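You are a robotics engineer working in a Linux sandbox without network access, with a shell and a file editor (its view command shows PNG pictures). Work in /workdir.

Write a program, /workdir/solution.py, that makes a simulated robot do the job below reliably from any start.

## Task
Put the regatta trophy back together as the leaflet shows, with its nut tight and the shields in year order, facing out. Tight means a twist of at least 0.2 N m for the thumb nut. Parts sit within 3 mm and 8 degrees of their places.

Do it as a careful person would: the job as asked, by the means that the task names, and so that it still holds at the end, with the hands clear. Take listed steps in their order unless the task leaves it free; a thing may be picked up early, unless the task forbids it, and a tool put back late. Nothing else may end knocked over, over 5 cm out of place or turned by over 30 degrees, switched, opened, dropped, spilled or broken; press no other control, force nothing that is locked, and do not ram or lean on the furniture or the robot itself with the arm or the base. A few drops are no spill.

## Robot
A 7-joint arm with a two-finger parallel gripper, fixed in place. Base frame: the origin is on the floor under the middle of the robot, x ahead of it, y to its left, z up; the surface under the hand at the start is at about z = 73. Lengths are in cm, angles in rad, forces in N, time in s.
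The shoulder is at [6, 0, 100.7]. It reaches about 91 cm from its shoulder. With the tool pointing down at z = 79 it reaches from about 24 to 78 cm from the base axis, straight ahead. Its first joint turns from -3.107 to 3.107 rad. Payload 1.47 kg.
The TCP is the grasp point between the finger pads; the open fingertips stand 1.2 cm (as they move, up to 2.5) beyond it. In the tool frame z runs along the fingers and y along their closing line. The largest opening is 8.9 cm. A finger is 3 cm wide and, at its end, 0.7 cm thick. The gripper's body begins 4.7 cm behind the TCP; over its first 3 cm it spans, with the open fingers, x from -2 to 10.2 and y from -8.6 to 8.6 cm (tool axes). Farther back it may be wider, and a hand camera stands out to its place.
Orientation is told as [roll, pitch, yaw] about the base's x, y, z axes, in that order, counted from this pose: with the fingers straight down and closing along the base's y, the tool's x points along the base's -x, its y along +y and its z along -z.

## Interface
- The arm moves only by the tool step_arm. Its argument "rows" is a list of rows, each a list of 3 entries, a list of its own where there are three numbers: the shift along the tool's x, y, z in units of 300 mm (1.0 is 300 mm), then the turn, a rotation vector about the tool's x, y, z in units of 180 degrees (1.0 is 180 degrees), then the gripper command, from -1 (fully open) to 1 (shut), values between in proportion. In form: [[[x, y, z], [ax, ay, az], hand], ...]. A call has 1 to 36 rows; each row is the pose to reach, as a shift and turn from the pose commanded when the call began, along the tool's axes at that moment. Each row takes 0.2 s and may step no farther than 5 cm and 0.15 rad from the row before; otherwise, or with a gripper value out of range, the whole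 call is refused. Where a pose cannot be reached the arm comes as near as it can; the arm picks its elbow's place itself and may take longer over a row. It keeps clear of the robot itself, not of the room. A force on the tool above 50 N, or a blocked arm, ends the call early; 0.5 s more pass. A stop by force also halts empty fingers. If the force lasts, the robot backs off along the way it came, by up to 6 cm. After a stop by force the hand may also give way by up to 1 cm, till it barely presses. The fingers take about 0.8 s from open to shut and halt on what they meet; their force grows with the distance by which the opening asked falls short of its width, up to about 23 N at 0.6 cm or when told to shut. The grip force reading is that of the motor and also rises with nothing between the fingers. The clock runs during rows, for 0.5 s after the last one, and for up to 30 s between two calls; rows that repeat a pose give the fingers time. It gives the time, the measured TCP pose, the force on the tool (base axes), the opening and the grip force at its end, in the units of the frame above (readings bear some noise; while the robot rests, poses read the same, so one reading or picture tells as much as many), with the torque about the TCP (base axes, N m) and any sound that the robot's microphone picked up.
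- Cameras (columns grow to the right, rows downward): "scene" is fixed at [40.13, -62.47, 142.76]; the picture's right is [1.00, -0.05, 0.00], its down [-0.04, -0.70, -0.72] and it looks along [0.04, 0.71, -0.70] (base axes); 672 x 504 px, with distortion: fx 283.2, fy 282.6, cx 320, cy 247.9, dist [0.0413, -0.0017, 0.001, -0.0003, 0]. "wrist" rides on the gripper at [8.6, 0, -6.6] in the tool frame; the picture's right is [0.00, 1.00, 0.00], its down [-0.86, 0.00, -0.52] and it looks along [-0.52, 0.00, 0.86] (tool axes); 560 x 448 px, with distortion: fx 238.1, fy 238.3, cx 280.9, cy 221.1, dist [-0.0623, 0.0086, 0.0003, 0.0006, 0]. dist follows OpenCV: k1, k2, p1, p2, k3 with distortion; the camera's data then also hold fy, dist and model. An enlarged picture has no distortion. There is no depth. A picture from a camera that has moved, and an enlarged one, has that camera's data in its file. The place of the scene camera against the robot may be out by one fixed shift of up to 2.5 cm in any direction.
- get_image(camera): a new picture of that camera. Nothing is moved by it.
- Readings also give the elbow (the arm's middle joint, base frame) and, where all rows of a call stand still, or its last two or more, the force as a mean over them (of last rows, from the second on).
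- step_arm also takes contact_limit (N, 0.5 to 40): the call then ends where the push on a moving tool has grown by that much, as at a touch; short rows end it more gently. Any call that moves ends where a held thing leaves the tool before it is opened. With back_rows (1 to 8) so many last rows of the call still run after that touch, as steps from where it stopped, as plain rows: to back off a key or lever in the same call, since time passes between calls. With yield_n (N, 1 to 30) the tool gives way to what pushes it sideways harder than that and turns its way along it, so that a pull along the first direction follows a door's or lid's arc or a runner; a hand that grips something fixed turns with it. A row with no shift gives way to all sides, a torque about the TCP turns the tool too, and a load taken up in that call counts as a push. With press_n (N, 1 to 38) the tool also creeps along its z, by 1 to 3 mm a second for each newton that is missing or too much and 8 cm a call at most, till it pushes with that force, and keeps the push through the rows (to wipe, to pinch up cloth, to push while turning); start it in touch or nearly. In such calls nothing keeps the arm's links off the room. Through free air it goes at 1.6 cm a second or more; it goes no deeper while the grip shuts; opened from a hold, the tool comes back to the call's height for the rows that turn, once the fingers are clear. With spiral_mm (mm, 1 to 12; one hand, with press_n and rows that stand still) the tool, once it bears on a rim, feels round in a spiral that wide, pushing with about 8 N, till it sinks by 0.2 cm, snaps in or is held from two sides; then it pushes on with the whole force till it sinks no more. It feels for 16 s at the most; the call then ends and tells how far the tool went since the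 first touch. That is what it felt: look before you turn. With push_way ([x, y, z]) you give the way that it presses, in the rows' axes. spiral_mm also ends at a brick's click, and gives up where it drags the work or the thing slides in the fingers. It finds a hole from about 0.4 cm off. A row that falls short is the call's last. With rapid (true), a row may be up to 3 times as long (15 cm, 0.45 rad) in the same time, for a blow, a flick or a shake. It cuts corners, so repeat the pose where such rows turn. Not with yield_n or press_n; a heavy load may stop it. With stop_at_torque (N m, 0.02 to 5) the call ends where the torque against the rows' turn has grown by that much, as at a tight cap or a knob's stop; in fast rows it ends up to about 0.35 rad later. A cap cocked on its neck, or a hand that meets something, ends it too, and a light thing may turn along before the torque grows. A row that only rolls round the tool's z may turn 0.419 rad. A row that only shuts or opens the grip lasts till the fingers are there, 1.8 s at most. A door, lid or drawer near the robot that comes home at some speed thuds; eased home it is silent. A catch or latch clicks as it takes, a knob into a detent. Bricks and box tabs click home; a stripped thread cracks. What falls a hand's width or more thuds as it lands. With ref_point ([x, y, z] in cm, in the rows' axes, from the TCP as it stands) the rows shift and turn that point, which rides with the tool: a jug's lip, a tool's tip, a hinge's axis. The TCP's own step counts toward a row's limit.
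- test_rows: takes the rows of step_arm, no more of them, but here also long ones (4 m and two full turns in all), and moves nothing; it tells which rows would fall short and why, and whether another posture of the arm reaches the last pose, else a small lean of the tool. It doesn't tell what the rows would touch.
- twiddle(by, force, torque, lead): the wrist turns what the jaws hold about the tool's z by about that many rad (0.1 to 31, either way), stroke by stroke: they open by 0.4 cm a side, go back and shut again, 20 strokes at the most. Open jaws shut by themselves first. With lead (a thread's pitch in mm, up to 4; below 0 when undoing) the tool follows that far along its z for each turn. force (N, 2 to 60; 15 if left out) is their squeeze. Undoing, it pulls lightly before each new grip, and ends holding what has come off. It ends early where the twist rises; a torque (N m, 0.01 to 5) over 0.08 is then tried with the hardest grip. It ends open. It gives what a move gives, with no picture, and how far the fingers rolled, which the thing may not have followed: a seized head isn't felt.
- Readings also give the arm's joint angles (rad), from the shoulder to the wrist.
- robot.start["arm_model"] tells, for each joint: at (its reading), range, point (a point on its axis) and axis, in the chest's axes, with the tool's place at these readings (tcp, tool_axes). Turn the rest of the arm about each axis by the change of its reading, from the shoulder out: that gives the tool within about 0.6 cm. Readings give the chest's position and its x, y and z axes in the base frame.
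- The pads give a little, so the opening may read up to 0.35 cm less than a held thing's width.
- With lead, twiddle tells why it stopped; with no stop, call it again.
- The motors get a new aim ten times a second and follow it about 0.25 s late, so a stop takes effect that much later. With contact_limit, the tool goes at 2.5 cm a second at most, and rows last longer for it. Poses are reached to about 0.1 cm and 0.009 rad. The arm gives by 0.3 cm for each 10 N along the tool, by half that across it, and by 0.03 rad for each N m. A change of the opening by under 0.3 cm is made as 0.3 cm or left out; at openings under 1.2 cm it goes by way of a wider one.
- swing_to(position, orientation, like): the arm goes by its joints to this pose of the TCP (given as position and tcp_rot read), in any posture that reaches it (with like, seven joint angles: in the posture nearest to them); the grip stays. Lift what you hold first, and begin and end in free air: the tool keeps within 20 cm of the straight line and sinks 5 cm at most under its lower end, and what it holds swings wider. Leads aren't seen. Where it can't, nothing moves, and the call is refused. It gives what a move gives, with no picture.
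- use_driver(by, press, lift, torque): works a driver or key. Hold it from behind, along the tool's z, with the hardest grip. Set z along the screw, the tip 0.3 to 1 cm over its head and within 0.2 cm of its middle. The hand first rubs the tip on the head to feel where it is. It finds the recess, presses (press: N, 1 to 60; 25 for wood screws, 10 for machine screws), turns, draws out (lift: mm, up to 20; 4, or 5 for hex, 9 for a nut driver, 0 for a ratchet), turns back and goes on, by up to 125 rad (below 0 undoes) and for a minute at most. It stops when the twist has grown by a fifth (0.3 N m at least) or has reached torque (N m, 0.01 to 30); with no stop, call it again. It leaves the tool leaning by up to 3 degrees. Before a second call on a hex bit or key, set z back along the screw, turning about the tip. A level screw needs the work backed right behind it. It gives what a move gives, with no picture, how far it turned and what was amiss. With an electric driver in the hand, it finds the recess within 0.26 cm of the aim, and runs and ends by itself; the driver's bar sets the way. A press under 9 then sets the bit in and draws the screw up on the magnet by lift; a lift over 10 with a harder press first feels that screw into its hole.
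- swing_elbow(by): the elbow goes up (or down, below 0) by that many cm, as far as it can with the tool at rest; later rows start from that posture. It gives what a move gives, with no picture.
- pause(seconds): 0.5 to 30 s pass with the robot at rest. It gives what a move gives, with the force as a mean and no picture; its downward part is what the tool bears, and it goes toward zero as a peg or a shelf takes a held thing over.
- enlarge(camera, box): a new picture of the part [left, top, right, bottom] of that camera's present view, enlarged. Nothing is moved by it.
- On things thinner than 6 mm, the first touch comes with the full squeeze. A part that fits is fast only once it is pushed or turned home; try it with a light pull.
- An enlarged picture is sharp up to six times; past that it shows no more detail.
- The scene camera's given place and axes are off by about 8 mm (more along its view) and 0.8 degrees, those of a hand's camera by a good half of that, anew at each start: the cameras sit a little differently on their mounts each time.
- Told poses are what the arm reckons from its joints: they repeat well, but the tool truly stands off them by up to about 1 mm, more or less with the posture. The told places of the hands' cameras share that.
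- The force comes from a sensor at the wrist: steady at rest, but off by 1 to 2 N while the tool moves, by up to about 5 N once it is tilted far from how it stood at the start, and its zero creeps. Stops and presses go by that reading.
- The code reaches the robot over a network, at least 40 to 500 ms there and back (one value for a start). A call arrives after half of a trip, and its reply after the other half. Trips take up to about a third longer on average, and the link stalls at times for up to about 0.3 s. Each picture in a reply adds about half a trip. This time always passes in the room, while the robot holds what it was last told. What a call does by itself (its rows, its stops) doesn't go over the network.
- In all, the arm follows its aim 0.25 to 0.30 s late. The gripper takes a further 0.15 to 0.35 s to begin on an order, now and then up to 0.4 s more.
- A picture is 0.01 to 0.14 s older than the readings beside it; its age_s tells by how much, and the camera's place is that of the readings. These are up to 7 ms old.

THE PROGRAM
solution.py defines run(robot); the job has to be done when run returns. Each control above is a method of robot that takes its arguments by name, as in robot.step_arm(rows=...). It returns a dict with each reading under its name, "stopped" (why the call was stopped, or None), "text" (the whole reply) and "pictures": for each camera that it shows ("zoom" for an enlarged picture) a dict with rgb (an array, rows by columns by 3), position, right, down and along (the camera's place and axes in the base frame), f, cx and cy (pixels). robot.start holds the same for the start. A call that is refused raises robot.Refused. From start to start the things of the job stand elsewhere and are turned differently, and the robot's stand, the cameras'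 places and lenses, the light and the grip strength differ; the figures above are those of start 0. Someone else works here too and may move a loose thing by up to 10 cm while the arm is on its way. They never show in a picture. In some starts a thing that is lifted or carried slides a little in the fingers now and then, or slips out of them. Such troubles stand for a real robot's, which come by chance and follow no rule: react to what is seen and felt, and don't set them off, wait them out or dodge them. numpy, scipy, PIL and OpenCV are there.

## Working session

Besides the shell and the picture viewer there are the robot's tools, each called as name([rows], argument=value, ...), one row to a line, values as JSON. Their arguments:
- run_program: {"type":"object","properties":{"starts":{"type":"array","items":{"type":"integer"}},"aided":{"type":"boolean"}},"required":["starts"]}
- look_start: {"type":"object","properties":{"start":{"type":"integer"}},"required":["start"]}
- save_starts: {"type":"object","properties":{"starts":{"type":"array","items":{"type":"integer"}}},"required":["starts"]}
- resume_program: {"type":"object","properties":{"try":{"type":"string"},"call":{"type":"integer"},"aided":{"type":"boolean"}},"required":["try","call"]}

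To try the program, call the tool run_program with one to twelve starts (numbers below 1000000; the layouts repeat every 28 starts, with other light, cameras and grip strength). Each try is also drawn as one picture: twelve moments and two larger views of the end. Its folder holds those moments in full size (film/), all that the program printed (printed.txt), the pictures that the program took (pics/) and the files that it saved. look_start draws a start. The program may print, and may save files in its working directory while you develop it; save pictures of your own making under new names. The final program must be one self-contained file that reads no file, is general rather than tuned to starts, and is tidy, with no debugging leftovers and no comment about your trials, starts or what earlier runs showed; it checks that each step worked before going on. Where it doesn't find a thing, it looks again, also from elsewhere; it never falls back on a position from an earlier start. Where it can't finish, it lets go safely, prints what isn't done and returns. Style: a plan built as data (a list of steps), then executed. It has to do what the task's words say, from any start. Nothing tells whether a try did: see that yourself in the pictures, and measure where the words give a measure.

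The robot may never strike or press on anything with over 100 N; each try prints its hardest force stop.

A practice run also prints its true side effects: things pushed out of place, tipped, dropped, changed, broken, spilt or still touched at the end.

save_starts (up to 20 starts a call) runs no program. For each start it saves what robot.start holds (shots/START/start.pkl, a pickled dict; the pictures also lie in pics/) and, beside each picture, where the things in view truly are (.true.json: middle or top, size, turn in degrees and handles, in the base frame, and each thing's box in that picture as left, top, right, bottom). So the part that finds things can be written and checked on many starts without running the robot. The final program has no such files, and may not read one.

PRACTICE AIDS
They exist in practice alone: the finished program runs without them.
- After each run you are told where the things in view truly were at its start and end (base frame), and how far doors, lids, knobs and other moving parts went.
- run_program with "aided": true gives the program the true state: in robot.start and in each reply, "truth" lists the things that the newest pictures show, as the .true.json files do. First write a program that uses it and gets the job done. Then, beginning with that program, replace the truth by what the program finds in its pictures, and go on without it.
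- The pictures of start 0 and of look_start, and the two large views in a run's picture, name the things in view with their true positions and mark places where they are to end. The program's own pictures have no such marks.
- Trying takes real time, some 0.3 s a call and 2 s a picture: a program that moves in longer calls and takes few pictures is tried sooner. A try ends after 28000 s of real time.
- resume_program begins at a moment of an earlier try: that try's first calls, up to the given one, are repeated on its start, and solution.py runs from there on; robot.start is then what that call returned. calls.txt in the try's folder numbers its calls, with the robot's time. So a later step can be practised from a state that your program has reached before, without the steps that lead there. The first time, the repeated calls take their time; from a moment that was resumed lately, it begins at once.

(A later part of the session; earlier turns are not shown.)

```bash
cd /workdir && cat src/h_job.py
```

```text
# ---------------------------------------------------------------- the job

# A step puts a part in its seat on a base, or looks.  The stroke is the way from first touch to the seat.
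Step = namedtuple("Step", "action part base seat stroke", defaults=(None,) * 4)

PLAN = [
    Step("survey"),
    Step("read", base="strip"),
    Step("slot", "blue shield", "plinth", upright(0.0, -4.5, 3.4), 1.2),  # 2017
    Step("slot", "white shield", "plinth", upright(-4.2, -4.5, 3.4), 1.2),  # 2016
    Step("slot", "red shield", "plinth", upright(-8.4, -4.5, 3.4), 1.2),  # 2015
    Step("slot", "yellow shield", "plinth", upright(4.2, -4.5, 3.4), 1.2),  # 2018
    Step("slot", "green shield", "plinth", upright(8.4, -4.5, 3.4), 1.2),  # 2019
    Step("proofread", base="plinth"),
    Step("thread", "round tier", "plinth", upright(0, 0.7, 3.4), 11.1),
    Step("thread", "bell foot", "plinth", upright(0, 0.7, 5.2), 9.3),
    Step("thread", "column", "plinth", upright(0, 0.7, 6.8), 7.7),
    Step("thread", "sea disc", "plinth", upright(0, 0.7, 9.4), 5.1),
    Step("thread", "hull", "plinth", upright(0, 0.7, 10.6), 3.9),
    Step("screw", "thumb nut", "plinth", upright(0, 0.7, 13.2), 1.3),
    Step("slot", "rudder", "hull", upright(7.6, 0, 2.6), 4.0),
    Step("slot", "mainsail", "hull", upright(-2.9, 0, 2.6), 2.2),
    Step("slot", "jib", "hull", upright(-6.0, 0, 2.6), 2.2),
    Step("review", base="plinth"),
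]
MOUNTS = {step.part: step for step in PLAN if step.part}

# Where a part can be put: a seat on a base, or with no base a pose on the table.  The part is let
# go `short` above it, with the hand leaning by no more than `lean`.
Spot = namedtuple("Spot", "base seat stroke short lean", defaults=(0.0, 0.0, 1.2))

GAPS = (0.2, -0.05)  # the gap that the hand keeps from other things, and the one that it may make do with
TWIST, PITCH = 0.3, 1.0  # the nut's torque in N m, and its thread's lead in mm
ATTEMPTS = 12


def level(T):
    """A tool pose, rolled about the TCP till the fingers close along a level line."""
    line = T[:3, 1]
    out = pose(turn=np.cross(line, unit(line * (1, 1, 0)))) @ T
    out[:3, 3] = T[:3, 3]
    return out


def spins(part):
    """The turns about its own z that leave a part the same."""
    return [upright(yaw=k * np.pi / 8) for k in range(16 if part.kind.round else 1)]


def mishaps(spot):
    """The places in which a part may end if it is lost at a spot: in it, half way in, or leaning in its mouth."""
    leaning = [pose((0, 0, -0.4), (lean, 0, 0)) @ upright(z=spot.stroke) for lean in (-0.3, 0.3)]
    ways = [np.eye(4), upright(z=spot.stroke / 2), *leaning] if spot.base else [np.eye(4)]
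    return [(spot.seat @ way, spot.base) for way in ways]


class Job:
    """Carries out the steps of the plan."""

    def __init__(self, robot):
        self.arm = Arm(robot)
        self.scout = Scout(self.arm)
        self.eye, self.things = self.scout.eye, self.scout.things
        self.grip, self.hold = None, Frame()  # the hold is how far the part is from where the grip would have it
        self.lost, self.hints = [], {}
        self.origin = np.eye(4)  # where the part in hand was taken from
        self.misses, self.unsure = 0, False  # of the held part: tries to seat it, and whether it may have slid
        self.tight = False

    # ------------------------------------------------------------ choosing

    def free_ground(self, part):
        """The two places on the table that are best for putting a part down."""
        grid = apply(self.things["leaflet"].pose,
                     [(x, y, 0) for x in range(-36, 31, 3) for y in range(-40, -15, 3)])
        taken = np.vstack([apply(thing.pose, thing.shape.points[::5])
                           for thing in self.arm.things if thing is not part])
        room = np.linalg.norm(grid[:, None, :2] - taken[:, :2], axis=2).min(1) - part.shape.radius
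        merit = np.minimum(room, 8) - 0.2 * np.abs([self.arm.linkage.radius(point) - 50 for point in grid])
        first = grid[merit.argmax()]
        return first, grid[np.argmax(merit - 50 * (np.linalg.norm(grid - first, axis=1) < 10))]

    def occupant(self, step):
        """The step of another part that stands in this step's slot; or None."""
        return next((MOUNTS[shield.name] for shield in self.scout.shields
                     if shield.name != step.part and shield.parent is self.things[step.base]
                     and gap_between(shield.local, step.seat)[0] < 2), None)

    def spots(self, step):
        """Lists of spots for a part: first its seat, then others from which it can be taken anew."""
        part, base = self.things[step.part], self.things[step.base]

        def in_slot(holder, seat):
            return [Spot(holder, seat, step.stroke, short, 2.0) for short in np.arange(0, step.stroke - 0.55, 0.3)]

        def on_table(rests):
            return [Spot(None, upright(*point[:2], TABLE, yaw) @ pose(-apply(rest, part.shape.middle) * (1, 1, 0))
                         @ rest) for point in self.free_ground(part) for rest in rests
                    for yaw in np.arange(1 if part.kind.round and abs(rest[2, 2]) > 0.9 else 12) * np.pi / 6]

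        def free(spot):
            T, before = Frame(spot.seat, spot.base).pose, part.pose if spot.base else self.origin
            return all(max(gap_between(T @ spin, before)) > 1 for spin in spins(part)) and all(
                distance_between(other.shape, other.pose, part.shape, T, 1.0) > 0.15
                for other in self.arm.things if other not in (part, spot.base))

        if step.action == "slot":
            holder, slots = (self.things["strip"], STRIP_SLOTS) if part.kind is SHIELD \
                else (self.things["block"], [RIG[part.name][1]])
            seats = [] if self.occupant(step) else in_slot(base, step.seat)
            yield seats
            stands = [spot for slot in slots for turn in (np.eye(4), HALF_TURN)
                      for spot in filter(free, in_slot(holder, slot @ turn))]
            yield stands
            yield list(filter(free, in_slot(base, step.seat @ HALF_TURN)))
            grounds = list(filter(free, on_table(part.kind.rests)))
        else:
            seats = [Spot(base, step.seat, step.stroke, short, 0.06 if step.action == "screw" else 1.2)
                     for short in (0.0, 0.25)]
            yield seats
            stands = list(filter(free, on_table(part.kind.rests[:1])))
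            yield stands
            grounds = list(filter(free, on_table(part.kind.rests[1:2])))
        yield from (self.handy(part, grounds, goals) for goals in (seats, stands))
        yield grounds

    def best_spot(self, part, spots, tool, width, least):
        """The cheapest way to put a part down with the tool at this pose in its frame."""
        options = [(3 * spot.short, raised(Frame(spot.seat @ spin, spot.base).pose, spot.short) @ tool,
                    spot._replace(seat=spot.seat @ spin)) for spot in spots for spin in spins(part)]
        options = [option for option in options if awkwardness(option[1]) < option[2].lean]
        return self.arm.cheapest(options, opening(width), (part, inverse(tool)), least)

    def best_pick(self, part, T, grip, least):
        """The cheapest way to take a part with this grip, if it is at T."""
        tools = [(abs((T @ spin @ grip.tool)[2, 1]), spin @ grip.tool) for spin in spins(part)]
        options = [(grip.cost + slope, level(T @ tool), tool) for slope, tool in tools if slope < 0.37]
        return self.arm.cheapest(options, opening(grip.width), (part, inverse(grip.tool)), least)

    def handy(self, part, grounds, goals):
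        """The spots on the table from which one grip takes a part on to one of the goals."""
        grips = [grip for grip in part.kind.grips if self.best_spot(part, goals, grip.tool, grip.width, GAPS[0])[1]]
        return [spot for spot in grounds if any(self.best_pick(part, spot.seat, grip, GAPS[0])[1] for grip in grips)]

    def choose_grip(self, step):
        """The grip that best serves both to take a part and to put it down, and the stance for taking it."""
        part = self.things[step.part]
        picks = {}
        for spots in self.spots(step):
            for least in GAPS:
                if least not in picks:
                    picks[least] = [(*self.best_pick(part, part.pose, grip, least), grip) for grip in part.kind.grips]
                lowest, choice = np.inf, None
                for cost, stance, tool, grip in sorted(picks[least], key=lambda pick: pick[0]):
                    if cost < lowest:
                        cost += self.best_spot(part, spots, grip.tool, grip.width, least)[0]
                    if cost < lowest:
                        lowest, choice = cost, (grip._replace(tool=tool), stance)
                if choice:
                    return choice
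        return None, None

    def choose_spot(self, step, skip):
        """The best spot for the held part, but for the first `skip` lists of them, and the stance there."""
        part, hold = self.arm.cargo()
        for spots in islice(self.spots(step), skip, None):
            for least in GAPS:
                _, stance, spot = self.best_spot(part, spots, inverse(hold), self.arm.width, least)
                if stance:
                    return spot, stance
        raise Trouble(f"the {part.name} can be put nowhere")

    # ------------------------------------------------------------ taking

    def surround(self, part, grip, stance):
        """Brings the open fingers round a part, with a look at it before and after."""
        arm, scout, eye = self.arm, self.scout, self.eye
        arm.set_jaws(opening(grip.width))
        arm.travel(stance)
        if grip.width < THIN:
            eye.centre()
        slack = {part: EDGE_ON} if part.parent and grip.width < THIN else None
        scout.confirm([eye.look(), eye.look(part.corners, 2.5)], part, slack=slack)
        tool = level(part.pose @ grip.tool)
        arm.reach(raised(tool, stance.rise))
        low = underside(fingers(grip.width), tool) < underside(part.shape, part.pose) + 0.3  # so feel for the ground
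        stopped = arm.move(raised(tool, -0.7 * low), 0.2 if low else 0.5, contact_limit=4 if low else 6)
        if arm.hand.pose[2, 3] > tool[2, 3] + 0.5:
            scout.confirm([eye.look()], part)
            arm.refused.append(stance.angles)
            raise Trouble(f"the fingers did not get round the {part.name}: {stopped}")
        if stopped:
            arm.rise(0.1 + fingertips(grip.width) - fingertips(arm.width))
        elif low:
            arm.move(tool)
        view = eye.look(part.corners, 2.5)
        if view.glimpses(part.corners, part):
            scout.confirm([view], part, COARSE[1:], slack)
        if np.linalg.norm((arm.hand.pose - part.pose @ grip.tool)[:2, 3]) > 0.5:
            raise Trouble(f"the {part.name} has shifted")

    def drag(self, part):
        """Draws a part toward free ground under the shut fingertips, which also lays it flat.

        Tells whether it could try.
        """
        arm, goal, back = self.arm, self.free_ground(part)[0], apply(part.pose, part.shape.points.mean(0))

        def room(way):
            return min(distance_between(other.shape, other.pose, part.shape, raised(pose(way), 0.3) @ part.pose, 6.0)
                       for other in arm.things if other is not part)

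        ways = [way for way in circle(5.0, 0, 16) if min(room(way / 4), room(way)) >= min(room(0 * way), 0.5) - 0.05]
        ways.sort(key=lambda way: np.linalg.norm(back + way - goal) - 2 * room(way) - 4 * abs(way @ part.pose[:3, 1]))
        for lean, way, ahead, yaw in product(LEANS, ways[:4], (0, 0.1), np.arange(8) * np.pi / 4):
            T = pinch(*back + ahead * way, 0.0, yaw, lean)
            while distance_between(fingers(0.0), T, part.shape, part.pose, 1.0) < 0:
                T = raised(T, 0.2)
            path = [pose(shift) @ T for shift in (6 * UP, 3 * UP, 0 * UP, way / 2, way, way + 6 * UP)]
            if all(arm.clearance(point, 0.0, skip=part, most=1.0) > GAPS[0] for point in path):
                stance = arm.posture(T, 6.0, 0.0, part)
                if stance and arm.linkage.ease(arm.linkage.solve(path[4], stance.angles[2], stance.angles)) > 0.1:
                    arm.set_jaws(0.0)
                    arm.travel(stance)
                    arm.move(raised(T, -1.0), 0.15, contact_limit=3)
                    arm.rise(-0.12)
                    arm.move(pose(way) @ arm.hand.pose, 0.2, contact_limit=12)
                    arm.rise(6.0, 0.5)
                    return True
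        return False

    def grasp(self, part, grip):
        """Shuts the fingers on a part, and takes it as the arm's load."""
        arm = self.arm
        arm.load_width = grip.width
        arm.set_jaws(0.0)
        if not max(grip.width / 2, grip.width - 0.9) < arm.reading["width"] < opening(grip.width) - 0.2:
            raise Missing(part, "is not between the fingers")
        D = inverse(arm.hand.pose) @ part.pose @ grip.tool
        self.hold.put(pose((D[0, 3], 0, D[2, 3]), (0, turn_of(D)[1], 0)), arm.hand)
        part.put(inverse(grip.tool), self.hold)
        arm.load, arm.load_width, self.grip = part, arm.reading["width"], grip

    def fetch(self, step):
        """Takes a part and lifts it clear."""
        arm, part = self.arm, self.things[step.part]
        self.hints[part] = mishaps(Spot(part.parent, part.home, step.stroke)) if part.parent else []
        self.origin = part.pose
        grip, stance = self.choose_grip(step)
        if not grip:
            if part.parent is None and self.drag(part):
                raise Missing(part, "had to be drawn into the open")
            arm.leeway += 2.5
            raise Missing(part, "offers no grip")
        self.surround(part, grip, stance)
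        self.grasp(part, grip)
        self.misses, self.unsure = 0, False
        arm.reach(raised(arm.hand.pose, stance.rise), 1.0)
        self.refit_load(self.slides())

    # ------------------------------------------------------------ holding

    def overlap(self):
        """How far the held part reaches up between the fingers."""
        return self.arm.load.corners[:, 2].max() - underside(fingers(self.arm.width), self.arm.hand.pose)

    def slipped(self, depth, turn=0.0):
        """The hold, if the part had slid down and turned between the fingers."""
        return pose(-depth * self.arm.hand.pose[2, :3] * (1, 0, 1), (0, turn, 0)) @ self.hold.local

    def slides(self):
        """The holds that the part may have slid and turned into."""
        holds = [self.slipped(depth, turn) for depth in np.arange(0, self.overlap(), 0.2)
                 for turn in (0.0, -0.06, 0.06, -0.13, 0.13) if depth < 1.2 or not turn]
        if self.grip.slack is BY_EDGES:
            across = self.arm.cargo()[1][:3, 1]
            holds += [pose((0, shift, 0), turn * across) @ self.hold.local
                      for turn in np.arange(-0.3, 0.35, 0.1) for shift in (-0.4, 0, 0.4)]
        return holds

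    def tilts(self):
        """The holds that the part may have turned into, if its foot is as low as it is believed to be."""
        part, hand = self.arm.load, self.arm.hand.pose
        foot = underside(part.shape, part.pose)
        return [self.slipped(underside(part.shape, hand @ self.slipped(0.0, turn) @ part.local) - foot, turn)
                for turn in np.arange(-0.25, 0.25, 0.1 / (hand[2, 3] - foot))]

    def shifts(self):
        """The holds that the part may be in, if it is upright and as low as it is believed to be."""
        return [self.hold.local @ self.arm.load.local @ upright(x) @ inverse(self.arm.load.local)
                for x in np.arange(-1, 1, 0.1)]

    def refit_load(self, others, doubt=0.27, play=3.0):
        """Finds by sight how the part sits in the fingers: as it did, or beyond doubt near one of the other holds."""
        arm, part, hold = self.arm, self.arm.load, self.hold
        view, home = self.eye.look(part.corners, 1.5), hold.home

        def attempt(start, turning=play):
            hold.put(start, arm.hand)
            slack = np.multiply(self.grip.slack, (1, 1, 1, 1, turning, 1))
            fit([(view, part)], {hold: slack}, (2.5 * slack[0],) + FINE[1:])
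            return view.support(part) + view.support(part, across=True), hold.local, hold.local

        share, _, local = attempt(home, 1.0)
        _, hold.home, hold.local = highest([(share + doubt, home, local), *map(attempt, others * (share < 1.65))])
        self.unsure |= hold.home is not home

    # ------------------------------------------------------------ putting

    def tool_over(self, spot, height, shift=(0, 0)):
        """The tool's pose with the held part this high over a spot."""
        goal = Frame(spot.seat @ upright(*shift), spot.base).pose
        return raised(goal, height) @ inverse(self.arm.cargo()[1])

    def offset(self, spot):
        """Where the held part is, from a spot on a base."""
        return (inverse(spot.base.pose @ spot.seat) @ self.arm.load.pose)[:3, 3]

    def sound(self, spot, rise):
        """Finds by touch, beside the slot, how low the held part hangs, and then by sight where its foot is.

        A shield, which alone is stubby enough to stand by itself, is gripped anew while it stands there.
        """
        arm, part, grip = self.arm, self.arm.load, self.grip
        beside = max((0, 0.75), (0, -0.75), key=lambda shift: arm.clearance(
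            self.tool_over(spot, spot.stroke, shift), arm.width, skip=part))
        arm.reach(self.tool_over(spot, rise), 1.0)
        arm.reach(self.tool_over(spot, rise, beside))
        arm.move(self.tool_over(spot, spot.stroke - 3, beside), 0.2, contact_limit=3)
        self.hold.put(self.slipped(self.offset(spot)[2] - spot.stroke), arm.hand)
        anew = part.kind is SHIELD
        if anew:
            arm.load = None
            part.put(part.pose)
            arm.set_jaws(grip.width + 0.85)
            arm.move(part.pose @ grip.tool, 0.3, contact_limit=4)
            self.grasp(part, grip)
        arm.rise(1.2)
        self.refit_load(self.shifts() if anew else self.tilts(), doubt=0.05, play=1.0)

    def line_up(self, spot, stance):
        """Brings the held part over the mouth of a seat, by sight of both."""
        arm, scout, part, base = self.arm, self.scout, self.arm.load, spot.base.chain[-1]
        scout.confirm([self.eye.look(base.corners, 1.0)], base)
        arm.reach(self.tool_over(spot, spot.short + stance.rise))
        if arm.move(self.tool_over(spot, spot.stroke + 1.5), 0.5, contact_limit=6):
            self.unsure = True
            arm.rise(1.5)
        self.refit_load(self.slides())
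        scout.confirm([self.eye.look(part.corners, 3.5)], base, (0.25,) + FINE)
        if self.grip.width < THIN and (self.unsure or self.misses):
            self.sound(spot, spot.short + stance.rise)
        if arm.clearance(self.tool_over(spot, spot.short), opening(arm.width), skip=part, most=1.0) < GAPS[1] - 0.15:
            raise Trouble(f"the {part.name} has slid too far for this stance")
        arm.reach(self.tool_over(spot, spot.stroke + 1.2), 0.25, contact_limit=6)

    def insert(self, spot):
        """Lowers the held part into its seat, feeling round for the way where it sticks."""
        arm, shift = self.arm, (0, 0)
        stopped = arm.move(self.tool_over(spot, spot.stroke - 0.5), 0.12, contact_limit=7)
        for _ in range(4):
            if not stopped:
                arm.move(self.tool_over(spot, spot.short, shift), 0.25, contact_limit=7)
            before = self.offset(spot)[2]
            if before < spot.short + 0.4:
                return
            if before > spot.stroke + 0.3 and self.grip.width < THIN:
                break  # it hangs lower than was thought
            caught = arm.call("step_arm", rows=[[[0, 0, 0], [0, 0, 0], 1.0]] * 3, press_n=6,
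                              spiral_mm=min(3 + self.misses, 6), push_way=list(-arm.hand.pose[2, :3]))
            stopped, (*shift, height) = None, self.offset(spot)
            if caught and before - 0.15 < height < min(spot.stroke - 0.3, spot.short + 1.3):
                return  # it is home, and sits lower in the fingers than was thought
            if height < -0.7 or not caught and height > before - 0.7 and height > spot.short + 0.4:
                break
        raise Trouble(f"the {arm.load.name} does not go in")

    def tighten(self, nut):
        """Turns the nut between the fingers down its thread till it is tight."""
        arm = self.arm
        arm.load, arm.jaws, arm.load_width = None, 1.0, nut.kind.grips[0].width
        for _ in range(6):
            stopped = arm.call("twiddle", by=20, torque=TWIST, lead=PITCH)
            if stopped:
                break
        self.tight = "rose to the torque" in (stopped or "")

    def leave(self, part, spot, rise):
        """Lets go of a part, goes up, and looks whether it sits as it should."""
        arm, scout = self.arm, self.scout
        arm.load, seat = None, spot.seat @ part.kind.sag if spot.base else spot.seat
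        part.put(seat, spot.base)
        arm.set_jaws(opening(arm.load_width))
        arm.reach(raised(arm.hand.pose, rise), 1.0)
        slack = {part: LET_GO} if spot.base else None
        with suppress(Missing):
            scout.confirm([self.eye.look(part.corners, 2.5)], part, slack=slack)
            if not spot.base or self.sits(part, spot.seat):
                return
        part.put(seat, spot.base)
        scout.confirm(self.eye.look_round(part.middle, 24, part.corners, 3.0), part, slack=slack)
        if spot.base and not self.sits(part, spot.seat):
            part.put(part.local, spot.base)

    def deliver(self, skip):
        """Puts the held part in its seat or, if it cannot go there as it is held, down for a new grip."""
        arm, part = self.arm, self.arm.load
        step = MOUNTS[part.name]
        spot, stance = self.choose_spot(step, skip)
        self.hints[part] += mishaps(spot)
        arm.travel(stance)
        try:
            if spot.base is None:
                self.refit_load(self.slides())
                arm.move(self.tool_over(spot, -0.3), 0.25, contact_limit=3)
            elif step.action == "screw":
                self.line_up(spot, stance)
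                arm.move(self.tool_over(spot, 0.0), 0.1, contact_limit=3)
                part.put(raised(spot.seat, self.offset(spot)[2]), spot.base)
                self.tighten(part)
            else:
                self.line_up(spot, stance)
                self.insert(spot)
        except Trouble as trouble:
            self.misses += not isinstance(trouble, Missing)
            raise
        self.leave(part, spot, stance.rise)

    def retighten(self, step):
        """Takes hold of the nut where it sits on its stud, and turns it on."""
        part = self.things[step.part]
        grip = part.kind.grips[0]
        part.put(raised(step.seat, part.local[2, 3] - step.seat[2, 3]), part.parent)
        _, stance, tool = self.best_pick(part, part.pose, grip, GAPS[1])
        if not stance:
            raise Trouble("the nut is out of reach")
        self.surround(part, grip._replace(tool=tool), stance)
        self.tighten(part)
        self.leave(part, Spot(part.parent, step.seat), stance.rise)

    # ------------------------------------------------------------ checking

    @staticmethod
    def sits(part, seat):
        shift, turn = gap_between(seat, part.local)
        return shift < 0.28 and (np.arccos(min(part.local[2, 2], 1.0)) if part.kind.round else turn) < 0.13

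    def done(self, step):
        part = self.things[step.part]
        return (part.parent is self.things[step.base] and part not in self.lost and self.sits(part, step.seat)
                and (self.tight or step.action != "screw"))

    def proofread(self, base):
        """Reads the shields on the trophy, and puts right those that are out of order or face inward."""
        steps = [MOUNTS[name] for name in ENAMELS]
        if all(map(self.mount, steps)):
            self.scout.read_row(base)
        return all(map(self.done, steps))

    def review(self, base):
        """Looks the whole trophy over, and puts back what has come out of its slot."""
        steps = [step for step in PLAN if step.action == "slot"]
        if not all(map(self.mount, steps)):
            return False
        views = self.eye.look_round(apply(base.pose, (0, 0, 12)), 38, self.scout.extent(base), 1.0)
        self.scout.confirm(views, base)
        for part in (self.things[step.part] for step in steps):
            close = support(views, [part]) < SEEN and self.eye.look_round(part.middle, 28, part.corners, 3.0)
            if close:
                self.scout.confirm(close, part)
        return True

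    # ------------------------------------------------------------ carrying out

    def mount(self, step):
        """Does what a part needs next on its way to its seat.  Tells whether it is there."""
        if self.done(step):
            return True
        if step.action == "screw" and self.things[step.part].parent is self.things[step.base]:
            self.retighten(step)
        else:
            if not self.arm.load:
                self.fetch(self.occupant(step) or step)
            self.deliver(int(self.misses % 4 == 3))
        return self.done(step)

    def attempt(self, step):
        """Has one go at a step.  Tells whether it is done."""
        while self.lost:
            self.scout.seek(self.lost[-1], self.hints.get(self.lost[-1], ()))
            self.lost.pop()
        if step.part:
            return self.mount(step)
        if step.action == "survey":
            return self.scout.survey()
        look = {"read": self.scout.read_row, "proofread": self.proofread, "review": self.review}[step.action]
        return look(self.things[step.base])

    def carry_out(self, step):
        """Works at a step till it is done; after a mishap, backs off and goes on from how things are."""
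        shaken = False
        self.arm.refused, self.arm.leeway = [], 0.0
        for _ in range(ATTEMPTS):
            try:
                if shaken:
                    self.arm.retreat()
                shaken = False
                if self.attempt(step):
                    return
            except Trouble as trouble:
                print(f"{trouble}; trying again")
                shaken = True
                if isinstance(trouble, Missing) and trouble.thing not in self.lost:
                    self.lost.append(trouble.thing)
        raise Defeat(f"too many attempts to {step.action} the {step.part or step.base or 'table'} have failed")

    def let_go(self):
        """Puts down what the hand holds, and takes the hand clear."""
        arm = self.arm
        for task in (arm.retreat, lambda: arm.load and self.deliver(1), self.lower_load, arm.retreat,
                     lambda: arm.rise(8)):
            try:
                task()
            except Trouble as trouble:
                print(trouble)

    def lower_load(self):
        """Lowers a held part till it touches something, and lets it stand there."""
        arm, part = self.arm, self.arm.load
        if part:
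            arm.move(raised(arm.hand.pose, TABLE - part.corners[:, 2].min()), 0.5, contact_limit=4)
            part.put(part.pose)
            arm.load = None


def run(robot):
    job = Job(robot)
    try:
        for step in PLAN:
            job.carry_out(step)
    except Defeat as defeat:
        print(f"Stopping: {defeat}.")
        job.let_go()
    undone = [name for name, step in MOUNTS.items() if not job.done(step)]
    print(f"Not done: {', '.join(undone)}." if undone else "The trophy is together.")
```

```bash
cd /workdir && cat src/a_head.py src/d_parts.py
```

```text
"""Puts the regatta trophy back together, step by step as its leaflet shows.

Lengths are in cm, angles in rad, forces in N.  A pose is a 4 x 4 matrix.
"""
from collections import namedtuple
from contextlib import suppress
from functools import lru_cache
from itertools import cycle, islice, product

import cv2
import numpy as np
from scipy.optimize import linear_sum_assignment
from scipy.signal import detrend
from scipy.spatial import ConvexHull
from scipy.spatial.transform import Rotation

TABLE = 73.0
UP = np.array([0.0, 0.0, 1.0])


class Trouble(Exception):
    """Something did not go as planned."""


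class Refusal(Trouble):
    """The robot would not do what it was told."""


class Defeat(Exception):
    """The job cannot be finished."""


class Missing(Trouble):
    """A thing is not where it was believed to be."""

    def __init__(self, thing, news="is not where it was"):
        super().__init__(f"the {thing.name} {news}")
        self.thing = thing


# ---------------------------------------------------------------- poses

def pose(position=(0, 0, 0), turn=(0, 0, 0)):
    """The pose with this position and this rotation vector."""
    T = np.eye(4)
    T[:3, :3] = cv2.Rodrigues(np.array(turn, float))[0]
    T[:3, 3] = position
    return T


def upright(x=0.0, y=0.0, z=0.0, yaw=0.0):
    return pose((x, y, z), (0, 0, yaw))


def inverse(T):
    out = np.eye(4)
    out[:3, :3] = T[:3, :3].T
    out[:3, 3] = -T[:3, :3].T @ T[:3, 3]
    return out


def apply(T, points):
    return np.asarray(points, float) @ T[:3, :3].T + T[:3, 3]


def turn_of(T):
    return Rotation.from_matrix(T[:3, :3]).as_rotvec()


def yaw_of(T):
    return float(np.arctan2(-T[0, 1], T[1, 1]))


def raised(T, height):
    return pose((0, 0, height)) @ T


def slid(T, goal):
    """A pose, slid and turned on level ground to where another is."""
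    out = upright(yaw=yaw_of(goal @ inverse(T))) @ T
    out[:2, 3] = goal[:2, 3]
    return out


def wrap(angle):
    return (angle + np.pi) % (2 * np.pi) - np.pi


def unit(v):
    return v / np.maximum(np.linalg.norm(v, axis=-1, keepdims=True), 1e-12)


def highest(entries):
    """Of some tuples, the one that begins with the greatest number."""
    return max(entries, key=lambda entry: entry[0])


def gap_between(A, B):
    """Distance and angle from one pose to another."""
    D = inverse(A) @ B
    return float(np.linalg.norm(D[:3, 3])), float(np.linalg.norm(turn_of(D)))


DOWNWARD = pose(turn=(0, np.pi, 0))


def tool_pose(position, yaw, lean=0.0):
    """The tool pointing down; a lean above 0 lifts the side that bears the camera."""
    return upright(*position, yaw) @ pose(turn=(0, lean, 0)) @ DOWNWARD


class Frame:
    """A pose within a parent frame.  A fit moves `local` about the expected pose, `home`."""

    def __init__(self, local=np.eye(4), parent=None):
        self.put(local, parent)

    def put(self, local, parent=None):
        self.local, self.home, self.parent = local, local, parent

    @property
    def pose(self):
        return self.local if self.parent is None else self.parent.pose @ self.local

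    @property
    def chain(self):
        return [self] + ([] if self.parent is None else self.parent.chain)


# ---------------------------------------------------------------- the hand

def fingertips(width):
    """How far the fingertips stand beyond the TCP at this opening."""
    return float(np.sqrt(5.5 ** 2 - (width / 2 - 0.9) ** 2) - 3.0)


@lru_cache(maxsize=None)
def fingers(width):
    """The fingers at this opening, and the palm."""
    inner, tip = width / 2, fingertips(width)
    pad = plate([(-1.3, tip), (1.3, tip), (1.6, tip - 0.3), (1.6, tip - 3.9), (-1.6, tip - 3.9),
                 (-1.6, tip - 0.3)], 0.35) + (0, inner + 0.35, 0)
    back = box(0.85, (inner + 0.7, inner + 1.35), (tip - 4.0, tip - 1.0))
    link = np.vstack([box(1.3, (inner + 0.4, inner + 1.6), (tip - 4.9, tip - 3.9)),
                      box(1.3, (1.4, 2.8), (-6.5, -6.0))])
    knuckle = np.vstack([box(0.7, (inner + 0.9, inner + 1.6), (tip - 4.9, tip - 3.9)),
                         box(0.7, (inner + 1.6, min(inner + 5.2, 8.6)), (tip - 8.2, tip - 5.7))])
    return Shape([solid * (1, side, 1) for solid in (pad, back, link, knuckle) for side in (1, -1)]
                 + [box(2.1, 4.8, (-7.0, -4.7))], spacing=0.4)


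GRIPPER = Shape([np.vstack([oblong(0, 0, 2.1, 4.8, -4.7), oblong(0, 0, 2.5, 5.1, -7.0),
                            oblong(0, 0, 3.7, 4.3, -15.5)]),
                 turned((4.0, -15.5), (4.8, -26.0), count=12),
                 box((-5.5, -3.2), 1.7, (-12.4, -8.1)),
                 box(1.0, 5.5, (-17.5, -15.5)),
                 plate([(7.2, -7.5), (9.6, -6.1), (11.3, -8.9), (8.9, -10.3)], 1.4),
                 plate([(3.3, -12.0), (3.9, -12.9), (8.6, -9.4), (8.0, -8.5)], 0.6)], spacing=0.6)

# A grip is the tool's pose in a thing's frame and the width there.  Its slack tells how far the
# thing is likely to be off in the fingers, along and about the tool's three axes.
Grip = namedtuple("Grip", "tool width cost slack")
BY_FACES = (0.06, 0.02, 0.06, 0.005, 0.008, 0.008)
BY_SIDES = (0.08, 0.04, 0.08, 0.01, 0.015, 0.015)
BY_EDGES = (0.2, 0.2, 0.2, 0.04, 0.04, 0.04)
LEANS = np.radians((0, 15, 25, 35, 45, -15, -33))
OVER = np.radians((-35, 45, 55))  # leans of the grips that turn a thing over by a right angle
# Ways, as yaws and leans, to take a lying part.  Edges that taper slip out from under a leaning hand.
STEEP = [(np.pi * (lean < 0), lean) for lean in OVER]
PLUMB = [(0, 0), (np.pi, 0)]
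ANY_WAY = list(product((0, np.pi), (0, 0.45, -0.45)))
THIN = 1.2  # a part that is narrower than this between the fingers shows the camera only its edge


def pinch(x, y, low, width, yaw, lean, setback=0.0):
    """The tool's pose with the pads' middle over x, y and their lowest point at `low`.

    The setback moves the pads toward the side that the hand leans to.
    """
    height = low + 1.6 * np.cos(lean) + 1.6 * abs(np.sin(lean)) - 0.12 * abs(np.sin(2 * lean))
    pads = tool_pose((np.sign(lean) * setback, 0, height), 0, lean)
    return upright(x, y, 0, yaw) @ pads @ pose((0, 0, 1.6 - fingertips(width)))


def pinches(x, low, width, yaws=(0, np.pi), cost=0.0, leans=LEANS):
    return [Grip(pinch(x, 0, low, width, yaw, lean), width, cost, BY_FACES if width < THIN else BY_SIDES)
            for yaw in yaws for lean in leans]


# ---------------------------------------------------------------- the things

# A sort of thing.  Its origin is where it bears on what carries it.  Its rests are the poses in
# which it can lie on level ground, and its perches those in which it can balance there.  A round
# one is the same however it is turned about its z.  The sag is how it tips under its own weight
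# within the play of a slot.
Kind = namedtuple("Kind", "shape rests perches grips round sag", defaults=([np.eye(4)], [], [], False, np.eye(4)))


def leanings(kind):
    """Poses, some twenty degrees apart, in which a part may lean on something."""
    if kind.round:
        ups = [(np.sin(tilt), 0, np.cos(tilt)) for tilt in np.radians((20, 45, 65, 115, 135, 160))]
    else:
        ups = [(x, side * y, z) for tilt, count in ((0.3, 6), (0.75, 8), (1.2, 12))
               for x, z, y in circle(np.sin(tilt), np.cos(tilt), count) for side in (1, -1)]
    return [resting(kind.shape, up) for up in ups]


def ring(profile, hole, low):
    """A round part with a hole.  It is turned over by way of its rim, and on its rim it can be set aside."""
    top, radius = profile[-1][1], max(radius for radius, _ in profile)
    shape = Shape([turned(*profile)], [(circle(hole, top, 24), UP), (circle(hole, 0, 24), -UP)], spacing=0.15)
    rests = [np.eye(4), pose((-top / 2, 0, radius), (0, np.pi / 2, 0))]
    if len(profile) > 2:
        rests.append(pose((0, 0, top), (np.pi, 0, 0)))
    over = [Grip(inverse(rest) @ pinch(0, 0, 0.15, 2 * radius, 0, lean, max(2.4 - radius, 0)),
                 2 * radius, 0.8, BY_SIDES) for rest in rests[::2] for lean in OVER]
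    aside = [Grip(inverse(rests[1]) @ pinch(0, 0, max(radius - 1.6, 0.3), width, yaw + half, 0.0), width, 1.1, BY_SIDES)
             for width, yaw in ((2 * radius, 0), (top, np.pi / 2)) for half in (0, np.pi)]
    return Kind(shape, rests, [], pinches(0, low, 2 * radius, [0]) + over + aside, True)


def flat(shape, grips, holds, sag=0.0):
    """A part that stands in a slot, or lies on either side.

    Lying, it is taken across its edges.  The holds, the best first, tell at what height and in which ways.
    """
    hull = ConvexHull(shape.vertices)
    sides = np.diff(shape.vertices[hull.simplices], axis=1)
    areas = np.linalg.norm(np.cross(sides[:, 0], sides[:, 1]), axis=1)
    holds = [(height, yaw, lean, 1.0 + 0.1 * rank) for rank, (height, ways) in enumerate(holds) for yaw, lean in ways]
    rests, grips = [], list(grips)
    for side in (1, -1):
        *normal, offset = hull.equations[np.argmax(areas * (side * hull.equations[:, 1] > 0.9))]
        up = -np.array(normal)
        ahead = unit(UP - up[2] * up)
        rest = pose((0, 0, -offset))
        rest[:3, :3] = ahead, np.cross(up, ahead), up
        rests.append(rest)
        for height, yaw, lean, cost in holds:
            place = (*apply(rest, (0, 0, height))[:2], 0.06)
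            setback = 1.45 * (abs(np.sin(lean)) - np.cos(lean))
            x, y, z = apply(inverse(pinch(*place, 0.0, yaw, lean, setback)) @ rest, shape.points).T
            between = y[(np.abs(x) < 1.5) & (z < fingertips(0.0))]
            width, middle = round(np.ptp(between), 1), (between.max() + between.min()) / 2
            tool = pinch(*place, width, yaw, lean, setback) @ pose((0, middle, 0))
            grips.append(Grip(inverse(rest) @ tool, width, cost, BY_EDGES))
    rim = ConvexHull(shape.vertices[:, ::2])
    perches = [resting(shape, (-x, 0, -z)) for (x, z, _), ends in zip(rim.equations, rim.points[rim.simplices])
               if np.linalg.norm(ends[0] - ends[1]) > 1.2]
    return Kind(shape, rests, perches, grips, sag=pose(turn=(0, sag, 0)))


def rod(start, end, radius):
    """A round bar between two points of the x-z plane."""
    (x, z), (far_x, far_z) = start, end
    lie = pose((x, 0, z), (0, np.arctan2(far_x - x, far_z - z), 0))
    return apply(lie, turned((radius, 0), (radius, np.hypot(far_x - x, far_z - z)), count=20))


def tab(half_width, depth):
    return np.vstack([box(half_width, 0.2, (0.15 - depth, 0)), oblong(0, 0, half_width, 0.1, -depth)])


DECK = np.array([(x, side * y, 2.6) for side in (1, -1) for x, y in
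                 ((-10.9, 0), (-8.8, 1.23), (-6.05, 2.12), (-2.5, 2.63), (1.55, 2.79), (5.5, 2.59), (9.25, 2.07))])
KEEL = DECK * (0.84, 0.675, 0) + (0.43, 0, 0)
SHEET = pose((0, -9.6, 0), (np.arctan2(26.5, 15.1), 0, 0))  # the leaflet's printed face

PLINTH = Kind(Shape([np.vstack([oblong(0, 0, 11.8, 6.3, 0), oblong(0, 0, 11.2, 5.7, 3.4)]),
                     np.vstack([box(0.39, 0.39, (3.4, 13.0)), oblong(0, 0, 0.29, 0.29, 13.25)]) + (0, 0.7, 0),
                     turned((0.3, 13.25), (0.3, 14.35), (0.2, 14.5), count=20) + (0, 0.7, 0)],
                    [(oblong(4.2 * i, -4.5, 1.24, 0.36, 3.4), UP) for i in range(-2, 3)], spacing=0.2))
STRIP = Kind(Shape([box(14.0, 2.5, (0, 2.0))]))
BLOCK = Kind(Shape([box(10.5, 4.5, (0, 4.4))]))
LEAFLET = Kind(Shape([apply(SHEET, box(21.0, (0, 30.5), (-0.1, 0)))],
                     [(apply(SHEET, oblong(12.6, 4.75, 6.5, 3.4, 0)), SHEET[:3, 2])], spacing=0.5))
FURNITURE = Kind(Shape([box((-70, 130), (4.0, 30), (18.0, 23.5)),  # in the leaflet's frame: window sill,
                        box((12, 42), (5.5, 24), (23, 64)),  # the cup on it,
                        box((-130, 130), (21, 30), (0, 64))], spacing=2.0))  # wall
CLUTTER = Kind(Shape([box((-130, -44), (-18.5, 21), (0, 7.5)),  # likewise, all the room that till boxes may take,
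                      box((-130, -54), (-11, 21), (0, 15)),  # their aerials,
                      box((-130, -58), (0, 21), (0, 45)),  # their notice,
                      box((56, 130), (-45, 21), (0, 17))], spacing=2.0))  # and bottles
TIER = ring([(2.9, 0), (2.9, 1.2), (2.6, 1.8)], 0.62, 0.1)
BELL = ring([(2.3, 0), (2.3, 0.9), (1.4, 1.6)], 0.62, 0.05)
COLUMN = ring([(1.3, 0), (1.3, 2.6)], 0.62, 1.1)
DISC = ring([(1.7, 0), (2.5, 0.4), (2.5, 1.2)], 0.62, 0.3)
NUT = ring([(0.8, 0), (1.35, 0.4), (1.35, 1.4)], 0.33, 0.35)
HULL = Kind(Shape([np.vstack([DECK, KEEL])],
                  [(oblong(x, 0, half_x, half_y, 2.6), UP) for x, half_x, half_y in
                   ((-6.0, 0.85, 0.26), (-2.9, 0.76, 0.26), (0, 0.48, 0.48), (7.6, 0.85, 0.26))], spacing=0.15),
            grips=pinches(0.6, 0.8, 5.5))
SHIELD = flat(Shape([plate([(-1.1, 0), (1.1, 0), (1.7, 1.0), (1.7, 3.2), (-1.7, 3.2), (-1.7, 1.0)], 0.19),
                     tab(1.1, 1.2)], spacing=0.12),
              pinches(0, 0.5, 0.4) + pinches(0, 1.0, 0.4, cost=0.2),
              [(2.6, STEEP), (1.9, STEEP), (2.1, ANY_WAY), (0.8, ANY_WAY), (3.2, ANY_WAY)])
RUDDER = flat(Shape([box(1.05, 0.48, (0, 1.57)), rod((-1.05, 0.92), (-3.6, 1.19), 0.18), tab(0.8, 4.0)],
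                    spacing=0.12),
              pinches(0, 0.3, 1.0) + pinches(0, 0.6, 1.0, cost=0.6),
              [(1.19, STEEP), (1.19, ANY_WAY), (-2.2, ANY_WAY)])
MAINSAIL = flat(Shape([box(0.89, 0.38, (0, 0.38)), turned((0.29, 0.38), (0.29, 13.45), (0.1, 13.7), count=20),
                       rod((0.29, 2.2), (8.15, 2.2), 0.17), tab(0.7, 2.2),
                       plate([(0.29, 2.36), (7.86, 2.36), (5.05, 8.02), (0.84, 13.03), (0.29, 13.03)], 0.145)],
                      spacing=0.15),
                pinches(2.2, 7.3, 0.3, leans=LEANS[:1]) + pinches(2.8, 7.3, 0.3, leans=LEANS[1:]),
                [(6.5, PLUMB), (8.5, PLUMB), (-1.7, ANY_WAY)], sag=0.033)
JIB = flat(Shape([box(0.97, 0.38, (0, 0.38)), tab(0.8, 2.2),
                  plate([(-0.85, 0.38), (0.85, 0.38), (1.9, 1.3), (1.9, 10.05), (-4.0, 1.3)], 0.15)], spacing=0.15),
           pinches(-0.2, 3.8, 0.3) + pinches(0, 5.0, 0.3, cost=0.1) + pinches(0.4, 7.3, 0.3, cost=0.5),
           [(2.0, PLUMB), (2.0, [(np.pi, -0.2)]), (-1.7, ANY_WAY)])
PILLAR = Kind(Shape([turned((8.0, -30.0), (8.0, 10.0), count=12)], spacing=3.0))  # the arm's own, up to its shoulder

# A hue is the log of red and of blue over green.
ENAMELS = {"red shield": (1.15, -0.45), "white shield": (0.18, -0.18), "blue shield": (0.0, 0.45),
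           "yellow shield": (0.38, -1.9), "green shield": (-0.3, -0.85)}
HUES = ENAMELS | {"round tier": (0.1, -0.1), "bell foot": (0.1, -0.15), "column": (-0.15, 0.55),
                  "sea disc": (-1.1, -0.1), "thumb nut": (0.33, -0.95)}
STRIP_SLOTS = [upright(5.6 * i, 0, 2.0) for i in range(-2, 3)]
RIG = {"rudder": (RUDDER, upright(1.42, -3.05, 4.4)),  # what stands in the block, and in which slot
       "mainsail": (MAINSAIL, upright(-8.15, 2.9, 4.4)), "jib": (JIB, upright(7.95, 2.95, 4.4))}
LOOSE = {"plinth": PLINTH, "leaflet": LEAFLET, "block": BLOCK, "strip": STRIP, "hull": HULL, "sea disc": DISC,
         "round tier": TIER, "bell foot": BELL, "column": COLUMN, "thumb nut": NUT}
HALF_TURN = upright(yaw=np.pi)


class Thing(Frame):
    """One thing in the room, where it is believed to be."""

    def __init__(self, name, kind, local=np.eye(4), parent=None):
        super().__init__(local, parent)
        self.name, self.kind, self.shape, self.hue = name, kind, kind.shape, HUES.get(name)

    @property
    def corners(self):
        return apply(self.pose, self.shape.vertices)

    @property
    def middle(self):
        return apply(self.pose, self.shape.middle)

    @property
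    def standing(self):
        return self.pose[2, 2] > 0.9

    @property
    def at_rest(self):
        """Whether it is expected to lie by itself on level ground."""
        return self.parent is None and any(rest[2, :3] @ self.home[2, :3] > 0.9999 for rest in self.kind.rests)

    @property
    def held(self):
        return not isinstance(self.chain[-1], Thing)
```

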